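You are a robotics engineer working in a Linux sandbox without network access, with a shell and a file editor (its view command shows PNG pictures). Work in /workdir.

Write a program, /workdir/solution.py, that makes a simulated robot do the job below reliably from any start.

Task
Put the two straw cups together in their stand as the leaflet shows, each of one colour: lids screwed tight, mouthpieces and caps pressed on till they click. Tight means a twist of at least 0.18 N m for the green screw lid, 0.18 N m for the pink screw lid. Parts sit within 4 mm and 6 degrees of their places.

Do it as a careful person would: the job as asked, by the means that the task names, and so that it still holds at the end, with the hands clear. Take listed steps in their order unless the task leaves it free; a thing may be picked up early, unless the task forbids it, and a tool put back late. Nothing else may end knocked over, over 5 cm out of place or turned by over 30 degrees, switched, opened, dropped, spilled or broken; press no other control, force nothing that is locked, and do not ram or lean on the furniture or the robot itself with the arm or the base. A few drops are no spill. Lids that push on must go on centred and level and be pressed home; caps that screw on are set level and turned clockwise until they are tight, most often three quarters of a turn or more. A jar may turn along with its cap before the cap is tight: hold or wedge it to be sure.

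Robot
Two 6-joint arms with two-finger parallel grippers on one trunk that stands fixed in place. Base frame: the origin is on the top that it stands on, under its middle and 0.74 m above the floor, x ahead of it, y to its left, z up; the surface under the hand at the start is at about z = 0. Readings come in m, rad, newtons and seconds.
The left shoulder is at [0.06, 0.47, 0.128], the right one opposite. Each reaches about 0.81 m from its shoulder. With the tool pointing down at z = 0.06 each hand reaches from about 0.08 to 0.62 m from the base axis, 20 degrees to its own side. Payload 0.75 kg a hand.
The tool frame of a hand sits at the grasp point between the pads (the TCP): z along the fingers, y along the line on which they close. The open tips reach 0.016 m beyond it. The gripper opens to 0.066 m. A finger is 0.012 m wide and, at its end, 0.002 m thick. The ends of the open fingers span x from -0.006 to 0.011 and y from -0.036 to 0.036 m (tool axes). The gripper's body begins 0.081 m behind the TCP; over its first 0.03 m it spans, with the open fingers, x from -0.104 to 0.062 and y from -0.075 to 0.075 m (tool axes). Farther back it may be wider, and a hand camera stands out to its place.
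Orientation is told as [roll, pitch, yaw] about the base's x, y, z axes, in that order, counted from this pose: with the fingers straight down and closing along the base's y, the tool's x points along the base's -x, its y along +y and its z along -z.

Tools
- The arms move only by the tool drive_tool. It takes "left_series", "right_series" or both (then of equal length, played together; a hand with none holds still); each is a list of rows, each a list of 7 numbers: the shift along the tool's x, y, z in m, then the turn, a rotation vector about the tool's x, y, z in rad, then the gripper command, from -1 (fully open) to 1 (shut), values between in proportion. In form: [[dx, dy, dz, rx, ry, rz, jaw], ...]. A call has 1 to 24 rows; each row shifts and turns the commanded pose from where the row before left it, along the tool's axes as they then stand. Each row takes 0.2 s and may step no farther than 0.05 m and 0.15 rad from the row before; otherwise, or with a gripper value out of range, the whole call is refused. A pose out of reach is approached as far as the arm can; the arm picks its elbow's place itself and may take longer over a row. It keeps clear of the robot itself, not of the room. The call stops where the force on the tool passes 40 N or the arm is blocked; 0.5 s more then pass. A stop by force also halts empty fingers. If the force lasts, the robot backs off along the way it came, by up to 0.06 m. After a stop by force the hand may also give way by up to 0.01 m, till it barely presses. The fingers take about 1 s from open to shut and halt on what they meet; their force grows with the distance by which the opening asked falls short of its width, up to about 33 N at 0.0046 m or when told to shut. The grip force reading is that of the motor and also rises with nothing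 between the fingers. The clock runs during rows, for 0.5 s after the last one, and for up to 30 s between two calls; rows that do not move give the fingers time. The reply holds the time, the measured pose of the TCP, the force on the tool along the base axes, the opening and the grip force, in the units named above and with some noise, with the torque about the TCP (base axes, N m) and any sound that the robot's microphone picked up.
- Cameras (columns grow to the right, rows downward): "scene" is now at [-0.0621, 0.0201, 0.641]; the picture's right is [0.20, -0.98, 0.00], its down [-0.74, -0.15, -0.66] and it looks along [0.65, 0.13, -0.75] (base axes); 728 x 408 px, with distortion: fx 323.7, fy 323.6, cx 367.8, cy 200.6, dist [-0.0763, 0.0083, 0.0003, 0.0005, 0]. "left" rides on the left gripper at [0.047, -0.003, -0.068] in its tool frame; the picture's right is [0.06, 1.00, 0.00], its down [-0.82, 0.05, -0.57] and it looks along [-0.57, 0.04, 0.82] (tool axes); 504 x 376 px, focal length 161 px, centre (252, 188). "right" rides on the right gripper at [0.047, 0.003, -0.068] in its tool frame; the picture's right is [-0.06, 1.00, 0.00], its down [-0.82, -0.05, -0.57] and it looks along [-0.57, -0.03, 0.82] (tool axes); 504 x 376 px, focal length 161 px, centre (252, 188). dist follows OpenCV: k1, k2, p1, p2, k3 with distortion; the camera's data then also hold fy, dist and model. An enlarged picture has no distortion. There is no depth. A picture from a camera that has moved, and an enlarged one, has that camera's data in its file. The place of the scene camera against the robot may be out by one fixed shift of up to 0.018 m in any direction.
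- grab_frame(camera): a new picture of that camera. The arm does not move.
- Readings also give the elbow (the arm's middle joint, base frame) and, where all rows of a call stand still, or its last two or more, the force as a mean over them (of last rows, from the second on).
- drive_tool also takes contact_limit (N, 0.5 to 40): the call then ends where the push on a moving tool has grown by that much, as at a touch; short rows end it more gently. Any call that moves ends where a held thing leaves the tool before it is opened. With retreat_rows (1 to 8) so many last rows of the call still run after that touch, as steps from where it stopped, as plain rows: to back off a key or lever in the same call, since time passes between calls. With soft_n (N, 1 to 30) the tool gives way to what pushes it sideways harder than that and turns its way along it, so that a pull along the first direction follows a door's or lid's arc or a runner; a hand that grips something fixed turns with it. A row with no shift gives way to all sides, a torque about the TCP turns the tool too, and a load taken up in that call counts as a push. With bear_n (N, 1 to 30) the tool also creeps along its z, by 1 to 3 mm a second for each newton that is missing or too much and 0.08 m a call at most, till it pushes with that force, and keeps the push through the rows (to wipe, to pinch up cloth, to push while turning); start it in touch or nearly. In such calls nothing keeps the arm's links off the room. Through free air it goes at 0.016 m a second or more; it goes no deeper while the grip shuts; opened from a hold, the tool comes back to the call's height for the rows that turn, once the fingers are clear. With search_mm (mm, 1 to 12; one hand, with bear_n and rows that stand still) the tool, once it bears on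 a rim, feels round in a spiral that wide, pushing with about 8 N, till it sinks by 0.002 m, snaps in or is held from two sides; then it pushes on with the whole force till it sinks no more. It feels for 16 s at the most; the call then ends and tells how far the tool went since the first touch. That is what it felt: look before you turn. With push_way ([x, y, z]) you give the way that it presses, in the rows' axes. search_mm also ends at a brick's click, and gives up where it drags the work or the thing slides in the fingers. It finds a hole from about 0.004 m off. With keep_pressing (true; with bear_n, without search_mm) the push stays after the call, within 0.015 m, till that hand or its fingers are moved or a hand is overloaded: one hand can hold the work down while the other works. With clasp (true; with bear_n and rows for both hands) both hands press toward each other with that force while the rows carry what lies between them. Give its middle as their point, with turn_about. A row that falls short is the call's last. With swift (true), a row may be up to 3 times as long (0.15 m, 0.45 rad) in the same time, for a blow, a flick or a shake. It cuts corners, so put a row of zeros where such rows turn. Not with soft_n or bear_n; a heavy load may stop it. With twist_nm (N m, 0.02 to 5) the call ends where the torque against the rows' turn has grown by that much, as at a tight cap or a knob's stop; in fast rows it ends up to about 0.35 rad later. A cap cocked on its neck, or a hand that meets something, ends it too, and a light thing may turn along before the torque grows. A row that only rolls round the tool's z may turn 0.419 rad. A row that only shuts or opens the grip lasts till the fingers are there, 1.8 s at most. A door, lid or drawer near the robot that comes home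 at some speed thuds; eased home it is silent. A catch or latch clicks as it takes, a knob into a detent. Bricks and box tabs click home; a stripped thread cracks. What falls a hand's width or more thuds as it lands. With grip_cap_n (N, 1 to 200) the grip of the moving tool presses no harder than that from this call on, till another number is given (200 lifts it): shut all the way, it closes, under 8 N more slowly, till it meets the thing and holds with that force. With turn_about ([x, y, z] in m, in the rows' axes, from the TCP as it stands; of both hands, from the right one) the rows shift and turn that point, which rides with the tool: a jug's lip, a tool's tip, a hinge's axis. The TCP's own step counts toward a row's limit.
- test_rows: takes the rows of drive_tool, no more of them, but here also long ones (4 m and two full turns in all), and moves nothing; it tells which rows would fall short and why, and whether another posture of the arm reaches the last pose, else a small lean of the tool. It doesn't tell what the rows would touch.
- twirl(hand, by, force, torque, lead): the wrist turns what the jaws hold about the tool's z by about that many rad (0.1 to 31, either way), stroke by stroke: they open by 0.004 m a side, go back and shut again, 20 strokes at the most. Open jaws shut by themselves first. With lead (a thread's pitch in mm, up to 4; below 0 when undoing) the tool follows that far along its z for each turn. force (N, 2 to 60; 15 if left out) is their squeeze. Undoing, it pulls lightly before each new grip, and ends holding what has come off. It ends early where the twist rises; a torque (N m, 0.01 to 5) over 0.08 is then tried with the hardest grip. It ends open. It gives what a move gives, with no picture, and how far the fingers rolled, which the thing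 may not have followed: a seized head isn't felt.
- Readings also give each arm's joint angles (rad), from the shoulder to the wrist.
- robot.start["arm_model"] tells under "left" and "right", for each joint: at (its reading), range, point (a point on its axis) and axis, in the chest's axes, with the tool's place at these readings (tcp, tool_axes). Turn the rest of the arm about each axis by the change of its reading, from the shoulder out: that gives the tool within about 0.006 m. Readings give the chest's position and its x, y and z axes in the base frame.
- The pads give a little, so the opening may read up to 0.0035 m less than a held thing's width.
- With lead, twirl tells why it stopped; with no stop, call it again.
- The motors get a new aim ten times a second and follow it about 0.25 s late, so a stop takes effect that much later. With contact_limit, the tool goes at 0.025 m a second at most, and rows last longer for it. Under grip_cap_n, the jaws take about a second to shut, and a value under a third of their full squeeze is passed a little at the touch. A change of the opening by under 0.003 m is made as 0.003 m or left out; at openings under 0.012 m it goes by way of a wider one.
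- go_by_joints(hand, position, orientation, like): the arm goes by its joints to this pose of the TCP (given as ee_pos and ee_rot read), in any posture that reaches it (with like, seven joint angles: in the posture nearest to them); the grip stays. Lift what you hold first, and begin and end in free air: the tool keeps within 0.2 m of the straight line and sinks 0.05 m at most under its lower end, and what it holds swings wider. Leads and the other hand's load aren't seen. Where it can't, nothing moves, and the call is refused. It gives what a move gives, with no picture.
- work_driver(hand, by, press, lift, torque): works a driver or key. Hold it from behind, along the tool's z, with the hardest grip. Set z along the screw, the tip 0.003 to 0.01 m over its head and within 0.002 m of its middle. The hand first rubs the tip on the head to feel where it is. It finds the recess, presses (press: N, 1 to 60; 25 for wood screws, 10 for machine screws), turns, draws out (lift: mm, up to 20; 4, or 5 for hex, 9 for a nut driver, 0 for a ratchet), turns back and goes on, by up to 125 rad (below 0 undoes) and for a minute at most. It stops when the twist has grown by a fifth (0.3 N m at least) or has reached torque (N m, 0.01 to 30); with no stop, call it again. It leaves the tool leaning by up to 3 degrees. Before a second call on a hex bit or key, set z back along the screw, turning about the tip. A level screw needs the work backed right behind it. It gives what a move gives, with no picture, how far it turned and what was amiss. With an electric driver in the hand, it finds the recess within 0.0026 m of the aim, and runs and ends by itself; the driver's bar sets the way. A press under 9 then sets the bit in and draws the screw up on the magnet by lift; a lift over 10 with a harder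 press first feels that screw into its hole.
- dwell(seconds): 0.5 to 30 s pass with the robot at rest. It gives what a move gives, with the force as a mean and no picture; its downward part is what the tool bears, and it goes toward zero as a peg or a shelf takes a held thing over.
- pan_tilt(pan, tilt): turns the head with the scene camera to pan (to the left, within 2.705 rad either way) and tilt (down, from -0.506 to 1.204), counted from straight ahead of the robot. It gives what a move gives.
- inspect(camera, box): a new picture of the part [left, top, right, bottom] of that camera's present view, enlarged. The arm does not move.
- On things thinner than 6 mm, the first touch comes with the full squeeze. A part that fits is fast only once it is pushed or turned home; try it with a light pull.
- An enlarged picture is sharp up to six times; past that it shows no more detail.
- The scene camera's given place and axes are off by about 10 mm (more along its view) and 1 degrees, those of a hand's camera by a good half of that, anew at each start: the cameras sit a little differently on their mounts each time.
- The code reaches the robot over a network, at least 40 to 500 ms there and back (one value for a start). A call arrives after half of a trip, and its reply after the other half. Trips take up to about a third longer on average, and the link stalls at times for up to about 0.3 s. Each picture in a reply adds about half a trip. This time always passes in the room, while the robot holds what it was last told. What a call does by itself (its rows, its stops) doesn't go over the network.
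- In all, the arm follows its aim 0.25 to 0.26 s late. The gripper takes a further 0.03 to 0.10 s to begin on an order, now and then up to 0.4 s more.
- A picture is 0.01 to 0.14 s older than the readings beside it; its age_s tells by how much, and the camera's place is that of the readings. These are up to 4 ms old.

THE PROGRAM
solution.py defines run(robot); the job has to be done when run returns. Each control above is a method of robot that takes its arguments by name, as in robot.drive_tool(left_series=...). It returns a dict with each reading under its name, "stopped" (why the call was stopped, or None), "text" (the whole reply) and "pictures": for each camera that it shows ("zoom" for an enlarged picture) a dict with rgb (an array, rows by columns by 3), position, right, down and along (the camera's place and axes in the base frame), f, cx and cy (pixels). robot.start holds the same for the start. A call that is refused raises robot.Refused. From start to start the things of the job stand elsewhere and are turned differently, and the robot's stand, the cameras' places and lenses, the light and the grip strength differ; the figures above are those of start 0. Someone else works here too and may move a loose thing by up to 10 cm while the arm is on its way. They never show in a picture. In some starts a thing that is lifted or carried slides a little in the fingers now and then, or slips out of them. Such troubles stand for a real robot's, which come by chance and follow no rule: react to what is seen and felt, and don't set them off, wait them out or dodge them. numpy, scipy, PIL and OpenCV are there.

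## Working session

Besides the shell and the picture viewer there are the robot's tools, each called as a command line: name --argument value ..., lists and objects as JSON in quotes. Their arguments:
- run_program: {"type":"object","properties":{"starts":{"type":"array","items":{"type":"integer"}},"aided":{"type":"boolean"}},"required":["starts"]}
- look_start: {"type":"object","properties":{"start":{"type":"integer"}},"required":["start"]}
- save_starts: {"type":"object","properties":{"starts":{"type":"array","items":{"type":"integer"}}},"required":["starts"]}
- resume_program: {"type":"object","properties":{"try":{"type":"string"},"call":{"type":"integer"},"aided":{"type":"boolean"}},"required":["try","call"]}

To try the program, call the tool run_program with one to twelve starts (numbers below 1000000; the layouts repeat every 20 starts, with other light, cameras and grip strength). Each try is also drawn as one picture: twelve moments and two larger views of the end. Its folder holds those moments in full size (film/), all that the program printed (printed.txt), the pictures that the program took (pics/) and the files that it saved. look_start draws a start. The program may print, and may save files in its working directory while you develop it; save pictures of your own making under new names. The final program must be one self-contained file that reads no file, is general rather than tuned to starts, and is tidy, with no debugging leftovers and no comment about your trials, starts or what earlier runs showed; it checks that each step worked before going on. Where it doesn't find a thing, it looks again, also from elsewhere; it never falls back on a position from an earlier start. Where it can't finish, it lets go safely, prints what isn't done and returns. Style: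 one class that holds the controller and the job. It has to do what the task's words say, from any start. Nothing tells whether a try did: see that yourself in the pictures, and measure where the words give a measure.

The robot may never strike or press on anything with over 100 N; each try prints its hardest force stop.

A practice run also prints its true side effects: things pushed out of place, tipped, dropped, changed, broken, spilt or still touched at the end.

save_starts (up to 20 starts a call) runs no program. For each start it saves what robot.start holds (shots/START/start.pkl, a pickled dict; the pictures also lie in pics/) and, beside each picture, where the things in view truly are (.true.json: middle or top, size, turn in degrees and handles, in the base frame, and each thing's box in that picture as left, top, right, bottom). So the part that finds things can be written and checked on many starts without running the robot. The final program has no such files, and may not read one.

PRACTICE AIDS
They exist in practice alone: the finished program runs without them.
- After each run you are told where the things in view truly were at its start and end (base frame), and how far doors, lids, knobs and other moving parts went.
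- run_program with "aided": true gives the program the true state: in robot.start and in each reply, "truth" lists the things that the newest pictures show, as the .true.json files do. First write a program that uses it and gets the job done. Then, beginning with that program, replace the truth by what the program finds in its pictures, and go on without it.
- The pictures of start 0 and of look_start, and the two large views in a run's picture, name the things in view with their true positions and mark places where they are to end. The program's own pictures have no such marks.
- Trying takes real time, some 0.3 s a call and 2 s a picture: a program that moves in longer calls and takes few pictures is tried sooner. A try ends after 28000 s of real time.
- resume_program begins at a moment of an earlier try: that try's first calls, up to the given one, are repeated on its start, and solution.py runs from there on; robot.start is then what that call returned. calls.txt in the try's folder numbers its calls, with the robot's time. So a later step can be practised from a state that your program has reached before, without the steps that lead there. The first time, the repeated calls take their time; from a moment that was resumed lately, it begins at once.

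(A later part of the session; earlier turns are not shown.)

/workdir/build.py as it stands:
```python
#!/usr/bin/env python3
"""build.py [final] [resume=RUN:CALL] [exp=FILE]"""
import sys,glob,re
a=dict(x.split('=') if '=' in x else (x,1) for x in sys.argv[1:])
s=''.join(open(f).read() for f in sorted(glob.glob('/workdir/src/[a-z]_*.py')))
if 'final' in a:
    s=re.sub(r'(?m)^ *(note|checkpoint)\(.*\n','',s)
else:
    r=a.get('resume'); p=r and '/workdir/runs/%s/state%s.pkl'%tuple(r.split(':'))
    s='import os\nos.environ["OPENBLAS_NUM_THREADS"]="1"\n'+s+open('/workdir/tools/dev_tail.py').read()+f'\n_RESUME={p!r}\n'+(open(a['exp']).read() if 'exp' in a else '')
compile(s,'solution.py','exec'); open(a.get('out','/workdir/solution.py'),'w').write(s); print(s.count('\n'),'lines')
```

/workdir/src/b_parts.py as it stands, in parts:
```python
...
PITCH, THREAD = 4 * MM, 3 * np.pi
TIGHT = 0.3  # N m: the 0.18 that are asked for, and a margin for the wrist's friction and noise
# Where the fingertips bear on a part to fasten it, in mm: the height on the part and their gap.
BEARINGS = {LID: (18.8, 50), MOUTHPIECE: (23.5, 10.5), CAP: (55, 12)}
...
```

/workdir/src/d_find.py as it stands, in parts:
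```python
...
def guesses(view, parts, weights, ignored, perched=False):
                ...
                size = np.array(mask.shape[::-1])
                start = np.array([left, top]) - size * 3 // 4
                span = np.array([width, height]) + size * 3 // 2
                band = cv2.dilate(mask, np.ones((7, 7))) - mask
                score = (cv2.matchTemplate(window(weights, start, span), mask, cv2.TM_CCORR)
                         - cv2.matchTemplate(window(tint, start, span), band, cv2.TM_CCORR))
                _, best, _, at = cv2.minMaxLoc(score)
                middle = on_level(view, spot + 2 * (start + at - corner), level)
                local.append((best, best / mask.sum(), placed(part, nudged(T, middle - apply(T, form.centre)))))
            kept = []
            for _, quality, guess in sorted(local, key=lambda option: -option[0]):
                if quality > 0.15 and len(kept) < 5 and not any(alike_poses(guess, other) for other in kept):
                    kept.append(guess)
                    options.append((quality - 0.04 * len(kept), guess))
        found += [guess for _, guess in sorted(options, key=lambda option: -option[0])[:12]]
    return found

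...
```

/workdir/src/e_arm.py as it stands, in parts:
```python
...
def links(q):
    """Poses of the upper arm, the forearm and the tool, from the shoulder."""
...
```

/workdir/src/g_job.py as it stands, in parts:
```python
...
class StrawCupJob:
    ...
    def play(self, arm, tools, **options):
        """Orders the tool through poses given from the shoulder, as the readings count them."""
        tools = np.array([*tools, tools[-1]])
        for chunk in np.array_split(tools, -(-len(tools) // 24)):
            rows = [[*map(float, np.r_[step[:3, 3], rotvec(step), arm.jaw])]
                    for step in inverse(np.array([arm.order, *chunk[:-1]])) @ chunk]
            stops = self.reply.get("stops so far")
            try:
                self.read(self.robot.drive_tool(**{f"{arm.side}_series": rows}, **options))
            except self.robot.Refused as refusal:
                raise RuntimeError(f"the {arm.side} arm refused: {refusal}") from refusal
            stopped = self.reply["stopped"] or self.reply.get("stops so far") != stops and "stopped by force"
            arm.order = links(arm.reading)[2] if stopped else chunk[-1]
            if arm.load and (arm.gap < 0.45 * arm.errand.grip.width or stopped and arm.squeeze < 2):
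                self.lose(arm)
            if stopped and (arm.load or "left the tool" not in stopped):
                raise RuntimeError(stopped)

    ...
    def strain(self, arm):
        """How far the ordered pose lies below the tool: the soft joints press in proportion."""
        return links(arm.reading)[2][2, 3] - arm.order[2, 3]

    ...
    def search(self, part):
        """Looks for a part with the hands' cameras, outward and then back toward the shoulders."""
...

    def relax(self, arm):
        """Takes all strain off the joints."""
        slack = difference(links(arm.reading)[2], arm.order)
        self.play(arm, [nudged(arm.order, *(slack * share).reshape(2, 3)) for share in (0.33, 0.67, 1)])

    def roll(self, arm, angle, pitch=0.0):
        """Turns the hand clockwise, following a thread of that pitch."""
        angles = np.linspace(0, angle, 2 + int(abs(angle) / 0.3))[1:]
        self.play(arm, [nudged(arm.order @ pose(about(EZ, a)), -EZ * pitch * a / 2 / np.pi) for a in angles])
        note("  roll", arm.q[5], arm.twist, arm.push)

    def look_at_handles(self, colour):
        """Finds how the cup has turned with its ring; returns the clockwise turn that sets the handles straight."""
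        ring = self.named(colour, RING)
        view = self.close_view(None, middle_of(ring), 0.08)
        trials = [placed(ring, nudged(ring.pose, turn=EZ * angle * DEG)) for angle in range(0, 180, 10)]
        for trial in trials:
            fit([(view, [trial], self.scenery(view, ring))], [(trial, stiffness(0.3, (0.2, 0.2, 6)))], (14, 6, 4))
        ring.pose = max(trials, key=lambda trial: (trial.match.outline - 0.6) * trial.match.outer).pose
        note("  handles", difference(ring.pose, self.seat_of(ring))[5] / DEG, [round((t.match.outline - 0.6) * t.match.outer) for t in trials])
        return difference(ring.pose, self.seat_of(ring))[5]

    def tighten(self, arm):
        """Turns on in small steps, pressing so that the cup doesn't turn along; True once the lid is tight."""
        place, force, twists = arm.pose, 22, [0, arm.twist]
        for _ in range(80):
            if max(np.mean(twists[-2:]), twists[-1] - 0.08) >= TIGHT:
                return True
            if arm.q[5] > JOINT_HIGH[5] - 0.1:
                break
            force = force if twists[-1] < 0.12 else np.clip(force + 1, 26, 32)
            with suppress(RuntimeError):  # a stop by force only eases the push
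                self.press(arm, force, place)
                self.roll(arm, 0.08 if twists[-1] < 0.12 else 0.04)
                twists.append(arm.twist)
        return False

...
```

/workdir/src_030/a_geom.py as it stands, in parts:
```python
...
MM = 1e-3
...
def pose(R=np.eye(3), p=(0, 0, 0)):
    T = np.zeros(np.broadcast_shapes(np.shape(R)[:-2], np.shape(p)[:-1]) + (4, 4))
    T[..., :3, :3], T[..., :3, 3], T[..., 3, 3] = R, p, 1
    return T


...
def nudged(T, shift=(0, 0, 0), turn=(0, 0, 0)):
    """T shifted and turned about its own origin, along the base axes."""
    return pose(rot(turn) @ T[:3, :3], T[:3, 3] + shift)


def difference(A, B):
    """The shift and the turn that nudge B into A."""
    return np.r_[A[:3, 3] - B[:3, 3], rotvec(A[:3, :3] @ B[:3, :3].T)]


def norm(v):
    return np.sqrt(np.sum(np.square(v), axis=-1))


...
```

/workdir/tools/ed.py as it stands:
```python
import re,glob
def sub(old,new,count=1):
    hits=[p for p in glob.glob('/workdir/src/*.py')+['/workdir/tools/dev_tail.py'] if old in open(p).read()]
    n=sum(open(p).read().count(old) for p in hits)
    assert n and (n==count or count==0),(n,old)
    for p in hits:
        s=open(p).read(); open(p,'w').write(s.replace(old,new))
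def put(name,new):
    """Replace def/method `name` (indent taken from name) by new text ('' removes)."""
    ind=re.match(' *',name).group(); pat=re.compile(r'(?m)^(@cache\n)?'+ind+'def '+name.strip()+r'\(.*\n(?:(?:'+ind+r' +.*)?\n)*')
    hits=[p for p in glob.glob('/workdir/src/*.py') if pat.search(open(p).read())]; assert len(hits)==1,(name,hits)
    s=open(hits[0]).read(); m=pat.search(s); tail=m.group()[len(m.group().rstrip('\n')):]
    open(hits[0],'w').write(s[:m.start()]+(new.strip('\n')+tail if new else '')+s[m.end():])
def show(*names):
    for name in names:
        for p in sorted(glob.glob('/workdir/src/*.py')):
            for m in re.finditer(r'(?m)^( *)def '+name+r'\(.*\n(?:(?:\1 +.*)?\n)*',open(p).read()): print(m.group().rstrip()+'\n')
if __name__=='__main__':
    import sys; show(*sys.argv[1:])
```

```bash
cd /workdir/tools; PYTHONPATH=. python3 - <<'E'
from ed import *
sub('''            stops = self.reply.get("stops so far")
''','''            pushed = arm.push
''')
sub('''            stopped = self.reply["stopped"] or self.reply.get("stops so far") != stops and "stopped by force"
            arm.order = links(arm.reading)[2] if stopped else chunk[-1]
''','''            arm.order = chunk[-1]
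            gave_way = arm.push < min(pushed - 15, 12) and self.strain(arm) > 0.025
            stopped = self.reply["stopped"] or gave_way and f"the {arm.side} arm has given way"
            if stopped:
                arm.order = links(arm.reading)[2]
''')
put('    relax','''    def relax(self, arm):
        """Takes all strain off the joints, step by step so that the hand can't jump up."""
        slack, ceiling = difference(links(arm.reading)[2], arm.order), arm.pose[2, 3] + 5 * MM
        steps = 1 + int(norm(slack[:3]) / 0.012)
        for _ in range(steps):
            self.play(arm, [nudged(arm.order, *(slack * share / steps).reshape(2, 3)) for share in (0.5, 1)])
            if arm.pose[2, 3] > ceiling and arm.push < 5:
                arm.order = links(arm.reading)[2]
                break
''')
sub('''        place, force, twists = arm.pose, 22, [0, arm.twist]
''','''        place, force, twists = arm.pose, 22, [0, 0, 0, arm.twist]
''')
sub('''            if max(np.mean(twists[-2:]), twists[-1] - 0.08) >= TIGHT:
''','''            if max(np.mean(twists[-count:]) - TWIST_NOISE / count for count in (1, 2, 4)) >= TIGHT:
''')
sub('np.clip(force + 1, 26, 32)','np.clip(force + 0.7, 25, 31)')
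sub('''TIGHT = 0.3  # N m: the 0.18 that are asked for, and a margin for the wrist's friction and noise
''','''TIGHT = 0.235  # N m: the 0.18 that are asked for, and a margin for the wrist's friction
TWIST_NOISE = 0.135  # N m by which a single reading has to pass that
''')
sub('best / mask.sum()','best / max(mask.sum(), 1)')
E
cd ..; python3 tools/ed.py play relax tighten; sed -n 140,165p src/d_find.py; cat src/e_arm.py | sed -n 1,75p
```

```text
    def play(self, arm, tools, **options):
        """Orders the tool through poses given from the shoulder, as the readings count them."""
        tools = np.array([*tools, tools[-1]])
        for chunk in np.array_split(tools, -(-len(tools) // 24)):
            rows = [[*map(float, np.r_[step[:3, 3], rotvec(step), arm.jaw])]
                    for step in inverse(np.array([arm.order, *chunk[:-1]])) @ chunk]
            pushed = arm.push
            try:
                self.read(self.robot.drive_tool(**{f"{arm.side}_series": rows}, **options))
            except self.robot.Refused as refusal:
                raise RuntimeError(f"the {arm.side} arm refused: {refusal}") from refusal
            arm.order = chunk[-1]
            gave_way = arm.push < min(pushed - 15, 12) and self.strain(arm) > 0.025
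            stopped = self.reply["stopped"] or gave_way and f"the {arm.side} arm has given way"
            if stopped:
                arm.order = links(arm.reading)[2]
            if arm.load and (arm.gap < 0.45 * arm.errand.grip.width or stopped and arm.squeeze < 2):
                self.lose(arm)
            if stopped and (arm.load or "left the tool" not in stopped):
                raise RuntimeError(stopped)

    def relax(self, arm):
        """Takes all strain off the joints, step by step so that the hand can't jump up."""
        slack, ceiling = difference(links(arm.reading)[2], arm.order), arm.pose[2, 3] + 5 * MM
        steps = 1 + int(norm(slack[:3]) / 0.012)
        for _ in range(steps):
            self.play(arm, [nudged(arm.order, *(slack * share / steps).reshape(2, 3)) for share in (0.5, 1)])
            if arm.pose[2, 3] > ceiling and arm.push < 5:
                arm.order = links(arm.reading)[2]
                break

    def tighten(self, arm):
        """Turns on in small steps, pressing so that the cup doesn't turn along; True once the lid is tight."""
        place, force, twists = arm.pose, 22, [0, 0, 0, arm.twist]
        for _ in range(80):
            if max(np.mean(twists[-count:]) - TWIST_NOISE / count for count in (1, 2, 4)) >= TIGHT:
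                return True
            if arm.q[5] > JOINT_HIGH[5] - 0.1:
                break
            force = force if twists[-1] < 0.12 else np.clip(force + 0.7, 25, 31)
            with suppress(RuntimeError):  # a stop by force only eases the push
                self.press(arm, force, place)
                self.roll(arm, 0.08 if twists[-1] < 0.12 else 0.04)
                twists.append(arm.twist)
        return False

        form, options, attitudes = part.shape, [], resting_poses(part.kind, tilts)
        for area, (left, top, width, height, _) in zip(areas[1:], boxes[1:]):
            spot, local = np.array([2 * left + width, 2 * top + height]), []
            for T in attitudes if area > 25 else []:
                level = 0.105 if perched else apply(T, form.centre)[2] + 5 * MM
                middle = on_level(view, spot, level)
                scale = view.f / project(view, middle)[1] / 2
                if norm(middle[:2]) > 0.95 or area < 0.05 * (form.radius * scale) ** 2:
                    break
                mask, corner = silhouette(view, form, nudged(T, middle - apply(T, form.centre)), 3)
                size = np.array(mask.shape[::-1])
                start = np.array([left, top]) - size * 3 // 4
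                span = np.array([width, height]) + size * 3 // 2
                band = cv2.dilate(mask, np.ones((7, 7))) - mask
                score = (cv2.matchTemplate(window(weights, start, span), mask, cv2.TM_CCORR)
                         - cv2.matchTemplate(window(tint, start, span), band, cv2.TM_CCORR))
                _, best, _, at = cv2.minMaxLoc(score)
                middle = on_level(view, spot + 2 * (start + at - corner), level)
                local.append((best, best / max(mask.sum(), 1), placed(part, nudged(T, middle - apply(T, form.centre)))))
            kept = []
            for _, quality, guess in sorted(local, key=lambda option: -option[0]):
                if quality > 0.15 and len(kept) < 5 and not any(alike_poses(guess, other) for other in kept):
                    kept.append(guess)
                    options.append((quality - 0.04 * len(kept), guess))
        found += [guess for _, guess in sorted(options, key=lambda option: -option[0])[:12]]
    return found
# ---------------------------------------------------------------------------- the arms

SIDES = {"left": 1, "right": -1}
UPPER_ARM, FOREARM, HAND, ELBOW_OFFSET = 0.30587, 0.3, 0.1997, 0.196
JOINT_LOW = np.array([-2.6, -1.55, 0.47, -2.75, 0.3, -2.85])
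JOINT_HIGH = np.array([2.6, 1.12, 2.88, 2.75, 2.08, 2.85])
DEAD_BAND = np.array([2.2, 8.0, 3.8, 2.0, 2.0, 2.0]) * 1e-3
JOINT_STIFFNESS = np.array([43, 265, 227, 10, 37, 10])
DOWN = np.diag([-1.0, 1.0, -1.0])
WIDEST, TIP, PAD = 0.066, 0.0163, np.array([0.0033, 0, 0.01])

FINGER = np.array([(-2.5, -0.5, 17), (9.5, -0.5, 17), (-2.5, 3, 17), (9.5, 3, 17), (-14, -0.5, -55),
                   (-28, 28, -55), (25, -0.5, -43), (25, 27, -40), (34, -0.5, -55), (34, 28, -55)])
FINGERS = [shape(block(FINGER[:8] * (1, side, 1)), block(FINGER[4:] * (1, side, 1)),
                 box((-24, 30), (0, 30 * side), (-75, -55))) for side in (1, -1)]
PALM_BOXES = [((-20, 20), (-75, 75), (-100, -68)), ((-40, 22), (-35, 35), (-160, -82)),
              ((22, 62), (-10, 10), (-95, -68)), ((-112, -40), (-24, 24), (-145, -95))]
PALM = shape(*(box(*spans) for spans in PALM_BOXES), box((-22, 22), (-32, 32), (-220, -160)))
FOREARM_SHAPE = shape(rod((0, 0, -30), (0, 0, 200), 30), rod((0, 0, 200), (0, 0, 320), 40))
UPPER_ARM_SHAPE = shape(box((-75, 25), (-45, 45), (0, 330)))
ARM_FOOT = shape(rod((0, 0, 0), (0, 0, 14), 110), rod((0, 0, 0), (0, 0, 85), 78), rod((0, 0, 0), (0, 0, 165), 62),
                 box((-240, 0), (-55, 55), (0, 80)))
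# The robot keeps its hands and wrists out of this space round each foot.
FOOT_GUARD = shape(rod((0, 0, 0), (0, 0, 90), 116), rod((0, 0, 0), (0, 0, 170), 97))


def links(q):
    """Poses of the upper arm, the forearm and the tool, from the shoulder."""
    waist = about(EZ, q[..., 0])
    upper = waist @ about(EY, q[..., 1] + ELBOW_OFFSET)
    fore = waist @ about(EY, q[..., 1] + q[..., 2]) @ about(EZ, q[..., 3])
    tool = fore @ about(EY, q[..., 4]) @ about(EZ, q[..., 5])
    elbow = upper[..., 2] * UPPER_ARM
    return pose(upper), pose(fore, elbow), pose(tool, elbow + fore[..., 2] * FOREARM + tool[..., 2] * HAND)


def joints_for(T):
    """Joint angles, elbow up, for tool poses given from the shoulder."""
    wrist = T[..., :3, 3] - T[..., :3, 2] * HAND
    cosine = (norm(wrist) ** 2 - UPPER_ARM ** 2 - FOREARM ** 2) / (2 * UPPER_ARM * FOREARM)
    bend = np.arccos(np.clip(cosine, -1, 1))
    waist = np.arctan2(wrist[..., 1], wrist[..., 0])
    lean = (np.arctan2(norm(wrist[..., :2]), wrist[..., 2])
            - np.arctan2(FOREARM * np.sin(bend), UPPER_ARM + FOREARM * np.cos(bend)))
    M = (about(EZ, waist) @ about(EY, lean + bend)).swapaxes(-1, -2) @ T[..., :3, :3]
    return np.stack([waist, lean - ELBOW_OFFSET, bend + ELBOW_OFFSET, np.arctan2(M[..., 1, 2], M[..., 0, 2]),
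                     np.arccos(np.clip(M[..., 2, 2], -1, 1)), np.arctan2(M[..., 2, 1], -M[..., 2, 0])], -1)


def lead_for_push(q):
    """How far each soft joint has to be ordered beyond its place to press down with one newton."""
    return (links(q)[2][2, 3] - links(q + 1e-4 * np.eye(6))[2][:, 2, 3]) / 1e-4 / JOINT_STIFFNESS


def joint_room(q):
    return np.minimum(q - JOINT_LOW, JOINT_HIGH - q).min(-1)


def jaw_for(gap):
    return max(1 - 2 * gap / WIDEST, -1.0)


def finger_things(arm):
    return [thing("finger", form, arm.pose @ pose(p=EY * side * arm.gap / 2), None, arm)
            for form, side in zip(FINGERS, (1, -1))]


def arm_things(arm):
    upper, fore, _ = links(arm.q)
    return finger_things(arm) + [thing("palm", PALM, arm.pose, None, arm),
                                 thing("forearm", FOREARM_SHAPE, arm.base @ fore),
                                 thing("upper arm", UPPER_ARM_SHAPE, arm.base @ upper)]


def hand_balls(gap):
```

```bash
cd /workdir; grep -h ' handles ' runs/03[016]_*/notes.txt runs/028_*/notes.txt | python3 -c "
import sys,re
v=sorted(max(map(int,re.search(r'\((.*)\)',l).group(1).split())) for l in sys.stdin if '(' in l)
print(len(v),v[:30],v[len(v)//2])"; ./build.py
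```

```text
370 [-16, -14, -14, -14, -5, 7, 7, 7, 7, 8, 9, 9, 10, 10, 10, 10, 10, 10, 10, 11, 19, 21, 23, 25, 28, 28, 31, 32, 32, 33] 45
2041 lines
```

```bash
cd /workdir; grep ' handles ' runs/03[016]_*/notes.txt runs/028_*/notes.txt | python3 -c "
import sys,re
for l in sys.stdin:
    if '(' in l and max(map(int,re.search(r'\((.*)\)',l).group(1).split()))<26: print(l[5:150].strip())
"; cd tools; PYTHONPATH=. python3 - <<'E'
from ed import *
sub('''        ring.pose = max(trials, key=lambda trial: (trial.match.outline - 0.6) * trial.match.outer).pose
''','''        best = max(trials, key=lambda trial: (trial.match.outline - 0.6) * trial.match.outer)
        if best.match.outline < 0.6:
            raise RuntimeError(f"the {colour} handles aren't where they should be")
        ring.pose = best.pose
''')
E
cd ..; ./build.py
```

```text
031_start100/notes.txt:[656 o166]   handles -57.70 (-57 -57 -56 -55 -49 -48 -20 -2 7 10 9 4 11 6 -6 -29 -41 -51)
031_start101/notes.txt:[574 o119]   handles 72.34 (-61 -62 -58 -59 -47 -34 19 19 4 9 8 6 6 2 -14 -27 -53 -54)
031_start102/notes.txt:[1117 o252]   handles -79.93 (-70 -72 -72 -73 -74 -64 -15 7 8 10 10 10 6 -33 -55 -65 -72 -73)
031_start102/notes.txt:[1125 o254]   handles -85.77 (10 10 10 8 -2 -26 -46 -50 -54 -55 -56 -55 -55 -50 -32 -16 4 8)
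031_start102/notes.txt:[1127 o254]   handles -2.64 (-7 -7 -7 -8 -14 -33 -58 -52 -5 -24 -66 -66 -62 -62 -57 -34 -16 -8)
031_start102/notes.txt:[1129 o254]   handles -0.63 (25 25 -56 -57 -54 -52 -41 -17 -2 3 6 6 4 -1 -15 -36 -45 -6)
031_start103/notes.txt:[541 o119]   handles -70.45 (-54 -55 -56 -55 -55 -49 -32 -3 8 6 8 10 7 8 -1 -23 -43 -55)
031_start105/notes.txt:[574 o124]   handles -54.34 (-58 -56 -56 -53 -54 -37 -17 -1 6 3 5 6 7 6 -4 -26 -45 -48)
031_start106/notes.txt:[635 o139]   handles -65.05 (-54 -54 -55 -54 -52 -52 -25 6 7 7 8 8 8 6 -8 -33 -49 -49)
031_start106/notes.txt:[720 o159]   handles 75.33 (-55 -57 -56 -54 -39 -15 3 10 9 9 8 8 -1 -16 -41 -48 -54 -55)
031_start106/notes.txt:[767 o161]   handles 73.92 (10 9 9 9 9 1 -28 -46 -49 -51 -55 -54 -55 -55 -53 -45 -10 5)
031_start106/notes.txt:[799 o163]   handles 81.63 (6 9 9 9 9 5 -5 -38 -47 -48 -57 -56 -56 -55 -54 -49 -19 5)
031_start106/notes.txt:[890 o173]   handles 78.15 (-56 -57 -55 -48 -30 -6 5 10 9 9 5 8 6 -18 -39 -49 -55 -55)
031_start107/notes.txt:[658 o144]   handles -63.43 (-56 -55 -50 -42 -11 6 10 10 10 9 10 21 -16 -41 -48 -54 -55 -54)
031_start108/notes.txt:[687 o149]   handles 89.41 (-54 -55 -55 -53 -45 -19 -7 5 10 4 9 7 4 -2 -19 -43 -49 -54)
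031_start108/notes.txt:[888 o181]   handles 78.75 (-67 -64 -45 -23 -13 -4 3 6 7 6 5 -11 -38 -63 -67 -70 -69 -69)
031_start110/notes.txt:[634 o135]   handles -77.40 (-64 -67 -61 -48 -38 -11 5 7 7 8 9 5 -3 -12 -46 -50 -70 -71)
031_start110/notes.txt:[842 o171]   handles -72.14 (-53 -49 -35 -10 6 9 9 9 8 9 23 -26 -40 -49 -53 -54 -52 -52)
031_start111/notes.txt:[508 o119]   handles -56.60 (-52 -54 -60 -66 -63 -63 -48 -26 1 6 0 -2 5 7 -4 -18 -35 -45)
031_start111/notes.txt:[591 o129]   handles -83.80 (-55 -58 -56 -56 -46 -25 -5 5 7 7 7 7 5 -4 -13 -40 -48 -51)
036_start204/notes.txt:[615 o127]   handles 60.47 (-51 -45 -46 -64 -40 -16 -14 -16 -16 -18 -19 -27 -37 -57 -72 -68 -69 -67)
036_start204/notes.txt:[617 o127]   handles 70.33 (-15 -14 -14 -15 -15 -30 -48 -59 -72 -71 -73 -71 -73 -73 -71 -62 -44 -14)
036_start204/notes.txt:[619 o127]   handles -79.51 (-19 -20 -18 -16 -25 -43 -64 -72 -72 -69 -65 -66 -69 -68 -61 -36 -26 -19)
036_start204/notes.txt:[621 o127]   handles 61.06 (-22 -29 -43 -61 -71 -72 -72 -71 -73 -73 -73 -57 -42 -18 -14 -14 -14 -17)
2044 lines
```

```bash
cd /workdir; sed -i 's/if best.match.outline < 0.6:/if best.match.outline < 0.5:/' src/g_job.py; ./build.py; df -h /workdir | tail -1
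```

```text
2044 lines
/dev/vda        252G   13G   69G  16% /
```

run_program --starts '[210,211,212,213,214,215,216,217,218,219]' --aided true

```text
start 210: the program ran to its end; ended at 1406 s after 911 calls; force stops 0; side effects: none; picture: runs/039_start210/film.png
truly, at the start (base frame, m): green cup middle [0.235, -0.005, 0.055], turned 27.0 degrees; green handle ring middle [0.497, 0.288, 0.024], turned -35.0 degrees; green valve straw middle [0.373, 0.125, 0.027], turned 15.0 degrees; pink cup middle [0.232, -0.246, 0.055], turned 167.0 degrees; pink handle ring middle [0.438, -0.335, 0.039], turned -90.0 degrees; pink valve straw middle [0.203, -0.137, 0.057], turned -26.0 degrees; green screw lid middle [0.105, 0.09, 0.014], turned -69.0 degrees; green mouthpiece middle [0.261, -0.081, 0.017], turned -155.0 degrees; green dust cap middle [0.27, 0.146, 0.031], turned -40.0 degrees; pink screw lid middle [0.275, -0.34, 0.023], turned -90.0 degrees; pink mouthpiece middle [0.207, -0.355, 0.008], turned 154.0 degrees; pink dust cap middle [0.523, -0.353, 0.022], turned 156.0 degrees; yellow t-shirt middle [0.335, 0.568, 0.032], its own corners (two of the hem, then the upper outer ends) [[0.34, 0.489, 0.001], [0.332, 0.561, 0.001], [0.434, 0.617, 0.001], [0.259, 0.513, 0.001]], the middle of its top edge [0.358, 0.652, 0.005], 21% lying open
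truly, at the end (base frame, m): green cup middle [0.359, 0.017, 0.065], turned 39.0 degrees; green handle ring middle [0.358, 0.018, 0.074], turned -89.0 degrees; pink cup middle [0.358, -0.118, 0.065], turned 164.0 degrees; pink handle ring middle [0.359, -0.118, 0.074], turned -90.0 degrees; green screw lid middle [0.359, 0.017, 0.111], turned 137.0 degrees; green dust cap middle [0.359, 0.017, 0.145], turned 87.0 degrees; pink screw lid middle [0.358, -0.118, 0.111], turned 100.0 degrees; pink dust cap middle [0.358, -0.118, 0.145], turned -83.0 degrees; yellow t-shirt middle [0.335, 0.568, 0.032], its own corners (two of the hem, then the upper outer ends) [[0.34, 0.489, 0.001], [0.332, 0.561, 0.001], [0.434, 0.617, 0.001], [0.259, 0.513, 0.001]], the middle of its top edge [0.358, 0.652, 0.005], 21% lying open

start 211: the program ran to its end; ended at 1372 s after 931 calls; force stops 1, the hardest at 40 N; side effects: none; picture: runs/039_start211/film.png
truly, at the start (base frame, m): green cup middle [0.26, 0.138, 0.055], turned -4.0 degrees; green handle ring middle [0.532, 0.299, 0.024], turned -80.0 degrees; green valve straw middle [0.198, 0.012, 0.057], turned -4.0 degrees; pink cup middle [0.103, -0.044, 0.046], turned 116.0 degrees; pink handle ring middle [0.438, -0.285, 0.039], turned -90.0 degrees; pink valve straw middle [0.452, -0.053, 0.027], turned 43.0 degrees; green screw lid middle [0.381, 0.336, 0.023], turned -78.0 degrees; green mouthpiece middle [0.181, 0.189, 0.008], turned -66.0 degrees; green dust cap middle [0.456, 0.118, 0.031], turned 37.0 degrees; pink screw lid middle [0.275, -0.29, 0.023], turned -90.0 degrees; pink mouthpiece middle [0.19, 0.258, 0.008], turned 0.0 degrees; pink dust cap middle [0.191, -0.257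, 0.022], turned -30.0 degrees; white cup stand middle [0.36, 0.0, 0.024], turned -90.0 degrees; straw cup board middle [0.36, 0.0, 0.044], turned -90.0 degrees; straw cup leaflet middle [0.641, -0.006, 0.133], turned -89.0 degrees
truly, at the end (base frame, m): green cup middle [0.359, 0.071, 0.065], turned 6.0 degrees; green handle ring middle [0.36, 0.071, 0.074], turned -90.0 degrees; green valve straw middle [0.36, 0.072, 0.088], turned -2.0 degrees; pink cup middle [0.359, -0.066, 0.065], turned 79.0 degrees; pink handle ring middle [0.359, -0.066, 0.074], turned -90.0 degrees; green screw lid middle [0.359, 0.071, 0.111], turned 60.0 degrees; green mouthpiece middle [0.36, 0.072, 0.147], turned 57.0 degrees; green dust cap middle [0.359, 0.071, 0.145], turned 68.0 degrees; pink screw lid middle [0.359, -0.066, 0.111], turned 94.0 degrees; pink mouthpiece middle [0.359, -0.067, 0.146], turned 41.0 degrees; pink dust cap middle [0.359, -0.066, 0.145], turned -102.0 degrees; yellow t-shirt middle [0.335, 0.618, 0.032], its own corners (two of the hem, then the upper outer ends) [[0.34, 0.539, 0.001], [0.332, 0.611, 0.001], [0.434, 0.667, 0.001], [0.259, 0.563, 0.001]], the middle of its top edge [0.358, 0.702, 0.005], 21% lying open

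start 212: the program ran to its end; ended at 1507 s after 910 calls; force stops 0; side effects: none; picture: runs/039_start212/film.png
truly, at the start (base frame, m): green cup middle [0.351, 0.23, 0.055], turned 63.0 degrees; green handle ring middle [0.495, 0.425, 0.016], turned -6.0 degrees; green valve straw middle [0.196, 0.304, 0.057], turned 53.0 degrees; pink cup middle [0.464, 0.094, 0.055], turned 93.0 degrees; pink handle ring middle [0.438, -0.235, 0.039], turned -90.0 degrees; pink valve straw middle [0.37, -0.116, 0.027], turned 29.0 degrees; green screw lid middle [0.306, 0.329, 0.023], turned -45.0 degrees; green mouthpiece middle [0.188, 0.119, 0.008], turned 10.0 degrees; green dust cap middle [0.264, 0.062, 0.031], turned 13.0 degrees; pink screw lid middle [0.275, -0.24, 0.023], turned -90.0 degrees; pink mouthpiece middle [0.185, 0.193, 0.008], turned -28.0 degrees; pink dust cap middle [0.522, -0.244, 0.022], turned -12.0 degrees; white cup stand middle [0.36, 0.05, 0.024], turned -90.0 degrees; straw cup board middle [0.36, 0.05, 0.044], turned -90.0 degrees; straw cup leaflet middle [0.641, 0.062, 0.133], turned -91.0 degrees
truly, at the end (base frame, m): green cup middle [0.359, 0.118, 0.065], turned 52.0 degrees; green handle ring middle [0.359, 0.118, 0.074], turned -91.0 degrees; pink cup middle [0.358, -0.019, 0.065], turned 80.0 degrees; pink handle ring middle [0.357, -0.019, 0.074], turned -90.0 degrees; green screw lid middle [0.359, 0.118, 0.111], turned 107.0 degrees; green dust cap middle [0.359, 0.118, 0.145], turned 35.0 degrees; pink screw lid middle [0.358, -0.019, 0.111], turned 98.0 degrees; pink dust cap middle [0.358, -0.019, 0.145], turned -82.0 degrees; yellow t-shirt middle [0.336, 0.668, 0.032], its own corners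 (two of the hem, then the upper outer ends) [[0.34, 0.589, 0.001], [0.332, 0.661, 0.001], [0.434, 0.717, 0.001], [0.259, 0.613, 0.001]], the middle of its top edge [0.359, 0.752, 0.005], 21% lying open

start 213: the program ran to its end; ended at 1369 s after 940 calls; force stops 0; side effects: none; picture: runs/039_start213/film.png
truly, at the start (base frame, m): green cup middle [0.078, 0.113, 0.046], turned 124.0 degrees; green handle ring middle [0.349, 0.317, 0.022], turned -125.0 degrees; green valve straw middle [0.164, 0.013, 0.057], turned -90.0 degrees; pink cup middle [0.283, -0.446, 0.046], turned -78.0 degrees; pink handle ring middle [0.388, -0.335, 0.039], turned -90.0 degrees; pink valve straw middle [0.44, -0.085, 0.027], turned -93.0 degrees; green screw lid middle [0.316, 0.189, 0.023], turned 103.0 degrees; green mouthpiece middle [0.433, 0.244, 0.017], turned 167.0 degrees; green dust cap middle [0.143, -0.106, 0.022], turned 180.0 degrees; pink screw lid middle [0.225, -0.34, 0.023], turned -90.0 degrees; pink mouthpiece middle [0.201, 0.172, 0.017], turned 74.0 degrees; pink dust cap middle [0.309, -0.335, 0.031], turned 3.0 degrees; yellow t-shirt middle [0.286, 0.568, 0.032], its own corners (two of the hem, then the upper outer ends) [[0.29, 0.489, 0.001], [0.282, 0.561, 0.001], [0.384, 0.617, 0.001], [0.209, 0.513, 0.001]], the middle of its top edge [0.309, 0.652, 0.005], 21% lying open; white cup stand middle [0.31, -0.05, 0.024], turned -90.0 degrees; straw cup board middle [0.31, -0.05, 0.044], turned -90.0 degrees
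truly, at the end (base frame, m): green cup middle [0.308, 0.019, 0.065], turned 152.0 degrees; green handle ring middle [0.308, 0.019, 0.074], turned -90.0 degrees; pink cup middle [0.308, -0.118, 0.065], turned 70.0 degrees; pink handle ring middle [0.308, -0.118, 0.074], turned -88.0 degrees; green screw lid middle [0.308, 0.019, 0.111], turned -6.0 degrees; green dust cap middle [0.308, 0.019, 0.145], turned -89.0 degrees; pink screw lid middle [0.308, -0.118, 0.111], turned 97.0 degrees; pink mouthpiece middle [0.309, -0.118, 0.146], turned -12.0 degrees; pink dust cap middle [0.308, -0.118, 0.145], turned -25.0 degrees; yellow t-shirt middle [0.286, 0.568, 0.032], its own corners (two of the hem, then the upper outer ends) [[0.29, 0.489, 0.001], [0.282, 0.561, 0.001], [0.384, 0.617, 0.001], [0.209, 0.513, 0.001]], the middle of its top edge [0.309, 0.652, 0.005], 21% lying open

start 214: the program ran to its end; ended at 835 s after 590 calls; force stops 0; side effects: none; picture: runs/039_start214/film.png
truly, at the start (base frame, m): green cup middle [0.482, 0.229, 0.055], turned -19.0 degrees; green handle ring middle [0.442, 0.38, 0.019], turned -57.0 degrees; green valve straw middle [0.221, 0.007, 0.021], turned 89.0 degrees; pink cup middle [0.329, -0.202, 0.055], turned 66.0 degrees; pink handle ring middle [0.438, -0.285, 0.039], turned -90.0 degrees; pink valve straw middle [0.219, -0.045, 0.024], turned 84.0 degrees; green screw lid middle [0.123, 0.271, 0.014], turned 159.0 degrees; green mouthpiece middle [0.257, 0.125, 0.017], turned 5.0 degrees; green dust cap middle [0.179, 0.157, 0.022], turned -7.0 degrees; pink screw lid middle [0.275, -0.29, 0.023], turned -90.0 degrees; pink mouthpiece middle [0.282, -0.042, 0.017], turned -163.0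 degrees; pink dust cap middle [0.19, -0.326, 0.022], turned -102.0 degrees; white cup stand middle [0.36, 0.0, 0.024], turned -90.0 degrees; straw cup board middle [0.36, 0.0, 0.044], turned -90.0 degrees; straw cup leaflet middle [0.635, 0.0, 0.133], turned -90.0 degrees
truly, at the end (base frame, m): green cup middle [0.722, 0.256, 0.028], turned 171.0 degrees; green handle ring middle [0.442, 0.38, 0.019], turned -57.0 degrees; green valve straw middle [0.221, 0.007, 0.021], turned 89.0 degrees; pink cup middle [0.36, -0.069, 0.065], turned 71.0 degrees; pink handle ring middle [0.36, -0.069, 0.074], turned -89.0 degrees; green screw lid middle [0.123, 0.271, 0.014], turned 159.0 degrees; green mouthpiece middle [0.257, 0.125, 0.017], turned 5.0 degrees; green dust cap middle [0.179, 0.157, 0.022], turned -7.0 degrees; pink screw lid middle [0.36, -0.069, 0.111], turned 98.0 degrees; pink mouthpiece middle [0.359, -0.069, 0.146], turned 33.0 degrees; pink dust cap middle [0.36, -0.069, 0.145], turned -56.0 degrees; yellow t-shirt middle [0.335, 0.618, 0.032], its own corners (two of the hem, then the upper outer ends) [[0.34, 0.539, 0.001], [0.332, 0.611, 0.001], [0.434, 0.667, 0.001], [0.259, 0.563, 0.001]], the middle of its top edge [0.358, 0.702, 0.005], 21% lying open
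Not done: the green cup (no hand can get at the green cup).
Not done: the green handle ring (not begun).
Not done: the green valve straw (not begun).
Not done: the green screw lid (not begun).
Not done: the green mouthpiece (not begun).
Not done: the green dust cap (not begun).

start 215: the program ran to its end; ended at 1207 s after 892 calls; force stops 0; side effects: none; picture: runs/039_start215/film.png
truly, at the start (base frame, m): green cup middle [0.203, 0.204, 0.055], turned 87.0 degrees; green handle ring middle [0.318, 0.435, 0.019], turned 128.0 degrees; green valve straw middle [0.448, 0.136, 0.024], turned -126.0 degrees; pink cup middle [0.21, -0.086, 0.055], turned 83.0 degrees; pink handle ring middle [0.388, -0.235, 0.039], turned -90.0 degrees; pink valve straw middle [0.445, 0.045, 0.024], turned -57.0 degrees; green screw lid middle [0.125, 0.182, 0.014], turned -179.0 degrees; green mouthpiece middle [0.329, -0.143, 0.017], turned 14.0 degrees; green dust cap middle [0.475, 0.306, 0.022], turned -70.0 degrees; pink screw lid middle [0.225, -0.24, 0.023], turned -90.0 degrees; pink mouthpiece middle [0.33, -0.302, 0.017], turned 167.0 degrees; pink dust cap middle [0.139, -0.188, 0.022], turned -84.0 degrees; white cup stand middle [0.31, 0.05, 0.024], turned -90.0 degrees; straw cup board middle [0.31, 0.05, 0.044], turned -90.0 degrees; straw cup leaflet middle [0.585, 0.05, 0.133], turned -90.0 degrees
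truly, at the end (base frame, m): green cup middle [0.309, 0.118, 0.065], turned 94.0 degrees; green handle ring middle [0.309, 0.118, 0.074], turned 89.0 degrees; pink cup middle [0.308, -0.019, 0.065], turned 79.0 degrees; pink handle ring middle [0.308, -0.019, 0.074], turned -90.0 degrees; green screw lid middle [0.309, 0.118, 0.111], turned 59.0 degrees; green dust cap middle [0.309, 0.118, 0.145], turned 86.0 degrees; pink screw lid middle [0.308, -0.019, 0.111], turned 1.0 degrees; pink dust cap middle [0.308, -0.019, 0.145], turned -95.0 degrees; yellow t-shirt middle [0.286, 0.668, 0.032], its own corners (two of the hem, then the upper outer ends) [[0.29, 0.589, 0.001], [0.282, 0.661, 0.001], [0.384, 0.717, 0.001], [0.209, 0.613, 0.001]], the middle of its top edge [0.309, 0.752, 0.005], 21% lying open

start 216: the program ran to its end; ended at 1148 s after 854 calls; force stops 0; side effects: none; picture: runs/039_start216/film.png
truly, at the start (base frame, m): green cup middle [0.25, 0.222, 0.055], turned -49.0 degrees; green handle ring middle [0.326, 0.423, 0.028], turned -70.0 degrees; green valve straw middle [0.463, 0.196, 0.018], turned -32.0 degrees; pink cup middle [0.536, -0.215, 0.046], turned 14.0 degrees; pink handle ring middle [0.388, -0.235, 0.039], turned -90.0 degrees; pink valve straw middle [0.192, -0.329, 0.057], turned -161.0 degrees; green screw lid middle [0.116, 0.288, 0.014], turned -105.0 degrees; green mouthpiece middle [0.451, 0.126, 0.012], turned -46.0 degrees; green dust cap middle [0.468, 0.384, 0.025], turned 30.0 degrees; pink screw lid middle [0.225, -0.24, 0.023], turned -90.0 degrees; pink mouthpiece middle [0.161, 0.046, 0.011], turned 146.0 degrees; pink dust cap middle [0.233, 0.069, 0.031], turned 6.0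 degrees; white cup stand middle [0.31, 0.05, 0.024], turned -90.0 degrees; straw cup board middle [0.31, 0.05, 0.044], turned -90.0 degrees; straw cup leaflet middle [0.585, 0.05, 0.133], turned -90.0 degrees
truly, at the end (base frame, m): green cup middle [0.309, 0.117, 0.065], turned -60.0 degrees; green handle ring middle [0.31, 0.117, 0.074], turned -90.0 degrees; pink cup middle [0.309, -0.018, 0.065], turned 66.0 degrees; pink handle ring middle [0.309, -0.018, 0.074], turned -91.0 degrees; green screw lid middle [0.309, 0.117, 0.111], turned 91.0 degrees; green dust cap middle [0.309, 0.117, 0.145], turned 30.0 degrees; pink screw lid middle [0.309, -0.018, 0.111], turned 81.0 degrees; pink dust cap middle [0.309, -0.018, 0.145], turned -107.0 degrees; yellow t-shirt middle [0.285, 0.668, 0.032], its own corners (two of the hem, then the upper outer ends) [[0.29, 0.589, 0.001], [0.282, 0.661, 0.001], [0.384, 0.717, 0.001], [0.209, 0.613, 0.001]], the middle of its top edge [0.308, 0.752, 0.005], 21% lying open

start 217: the program ran to its end; ended at 1113 s after 886 calls; force stops 0; side effects: none; picture: runs/039_start217/film.png
truly, at the start (base frame, m): green cup middle [0.298, 0.218, 0.055], turned -116.0 degrees; green handle ring middle [0.367, 0.437, 0.019], turned 36.0 degrees; green valve straw middle [0.459, 0.165, 0.018], turned -16.0 degrees; pink cup middle [0.193, -0.089, 0.055], turned -110.0 degrees; pink handle ring middle [0.388, -0.235, 0.039], turned -90.0 degrees; pink valve straw middle [0.41, 0.018, 0.027], turned -48.0 degrees; green screw lid middle [0.075, 0.234, 0.014], turned -8.0 degrees; green mouthpiece middle [0.301, -0.135, 0.017], turned -11.0 degrees; green dust cap middle [0.131, 0.32, 0.022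], turned 170.0 degrees; pink screw lid middle [0.225, -0.24, 0.023], turned -90.0 degrees; pink mouthpiece middle [0.263, 0.29, 0.017], turned -65.0 degrees; pink dust cap middle [0.146, -0.286, 0.022], turned -9.0 degrees; white cup stand middle [0.31, 0.05, 0.024], turned -90.0 degrees; straw cup board middle [0.31, 0.05, 0.044], turned -90.0 degrees; straw cup leaflet middle [0.594, 0.031, 0.133], turned -90.0 degrees
truly, at the end (base frame, m): green cup middle [0.309, 0.119, 0.065], turned -129.0 degrees; green handle ring middle [0.31, 0.119, 0.074], turned -90.0 degrees; pink cup middle [0.308, -0.017, 0.065], turned -119.0 degrees; pink handle ring middle [0.308, -0.018, 0.074], turned -92.0 degrees; green screw lid middle [0.309, 0.119, 0.111], turned -167.0 degrees; green dust cap middle [0.309, 0.119, 0.145], turned 99.0 degrees; pink screw lid middle [0.308, -0.017, 0.111], turned 64.0 degrees; pink dust cap middle [0.308, -0.017, 0.145], turned -90.0 degrees; yellow t-shirt middle [0.285, 0.668, 0.032], its own corners (two of the hem, then the upper outer ends) [[0.29, 0.589, 0.001], [0.282, 0.661, 0.001], [0.384, 0.717, 0.001], [0.209, 0.613, 0.001]], the middle of its top edge [0.308, 0.752, 0.005], 21% lying open

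start 218: the program ran to its end; ended at 1160 s after 928 calls; force stops 0; side effects: none; picture: runs/039_start218/film.png
truly, at the start (base frame, m): green cup middle [0.278, 0.218, 0.055], turned -102.0 degrees; green handle ring middle [0.509, 0.381, 0.024], turned -72.0 degrees; green valve straw middle [0.51, 0.231, 0.021], turned -90.0 degrees; pink cup middle [0.092, -0.042, 0.046], turned -89.0 degrees; pink handle ring middle [0.438, -0.235, 0.039], turned -90.0 degrees; pink valve straw middle [0.382, -0.128, 0.027], turned 123.0 degrees; green screw lid middle [0.233, 0.325, 0.023], turned 154.0 degrees; green mouthpiece middle [0.182, -0.084, 0.008], turned 99.0 degrees; green dust cap middle [0.24, 0.131, 0.031], turned -76.0 degrees; pink screw lid middle [0.275, -0.24, 0.023], turned -90.0 degrees; pink mouthpiece middle [0.205, -0.044, 0.008], turned -69.0 degrees; pink dust cap middle [0.175, -0.246, 0.022], turned 141.0 degrees; white cup stand middle [0.36, 0.05, 0.024], turned -90.0 degrees; straw cup board middle [0.36, 0.05, 0.044], turned -90.0 degrees; straw cup leaflet middle [0.639, 0.068, 0.133], turned -91.0 degrees
truly, at the end (base frame, m): green cup middle [0.359, 0.118, 0.065], turned -102.0 degrees; green handle ring middle [0.36, 0.118, 0.074], turned -90.0 degrees; pink cup middle [0.357, -0.018, 0.065], turned -115.0 degrees; pink handle ring middle [0.358, -0.018, 0.074], turned -91.0 degrees; green screw lid middle [0.359, 0.118, 0.111], turned -38.0 degrees; green dust cap middle [0.359, 0.118, 0.145], turned 89.0 degrees; pink screw lid middle [0.357, -0.018, 0.111], turned 91.0 degrees; pink dust cap middle [0.357, -0.018, 0.145], turned -95.0 degrees; yellow t-shirt middle [0.336, 0.668, 0.032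], its own corners (two of the hem, then the upper outer ends) [[0.34, 0.589, 0.001], [0.332, 0.661, 0.001], [0.434, 0.717, 0.001], [0.259, 0.613, 0.001]], the middle of its top edge [0.359, 0.752, 0.005], 21% lying open

start 219: the program ran to its end; ended at 1375 s after 879 calls; force stops 0; side effects: none; picture: runs/039_start219/film.png
truly, at the start (base frame, m): green cup middle [0.088, 0.261, 0.029], turned 94.0 degrees; green handle ring middle [0.388, 0.335, 0.039], turned -90.0 degrees; green valve straw middle [0.409, 0.099, 0.027], turned 130.0 degrees; pink cup middle [0.314, -0.123, 0.055], turned -110.0 degrees; pink handle ring middle [0.388, -0.235, 0.039], turned -90.0 degrees; pink valve straw middle [0.168, -0.017, 0.057], turned -159.0 degrees; green screw lid middle [0.253, 0.217, 0.023], turned 18.0 degrees; green mouthpiece middle [0.182, 0.171, 0.017], turned -135.0 degrees; green dust cap middle [0.287, 0.342, 0.031], turned 174.0 degrees; pink screw lid middle [0.225, -0.24, 0.023], turned -90.0 degrees; pink mouthpiece middle [0.438, -0.05, 0.017], turned -113.0 degrees; pink dust cap middle [0.43, 0.017, 0.031], turned 138.0 degrees; white cup stand middle [0.31, 0.05, 0.024], turned -90.0 degrees; straw cup board middle [0.31, 0.05, 0.044], turned -90.0 degrees; straw cup leaflet middle [0.585, 0.05, 0.133], turned -90.0 degrees
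truly, at the end (base frame, m): green cup middle [0.31, 0.118, 0.065], turned -127.0 degrees; green handle ring middle [0.311, 0.119, 0.074], turned -91.0 degrees; pink cup middle [0.309, -0.019, 0.065], turned -103.0 degrees; pink handle ring middle [0.309, -0.019, 0.074], turned -90.0 degrees; green screw lid middle [0.31, 0.118, 0.111], turned 175.0 degrees; green dust cap middle [0.31, 0.118, 0.145], turned 57.0 degrees; pink screw lid middle [0.309, -0.019, 0.111], turned 0.0 degrees; pink mouthpiece middle [0.308, -0.02, 0.146], turned -101.0 degrees; pink dust cap middle [0.309, -0.019, 0.145], turned 37.0 degrees; yellow t-shirt middle [0.286, 0.668, 0.032], its own corners (two of the hem, then the upper outer ends) [[0.29, 0.589, 0.001], [0.282, 0.661, 0.001], [0.384, 0.717, 0.001], [0.209, 0.613, 0.001]], the middle of its top edge [0.309, 0.752, 0.005], 21% lying open
```

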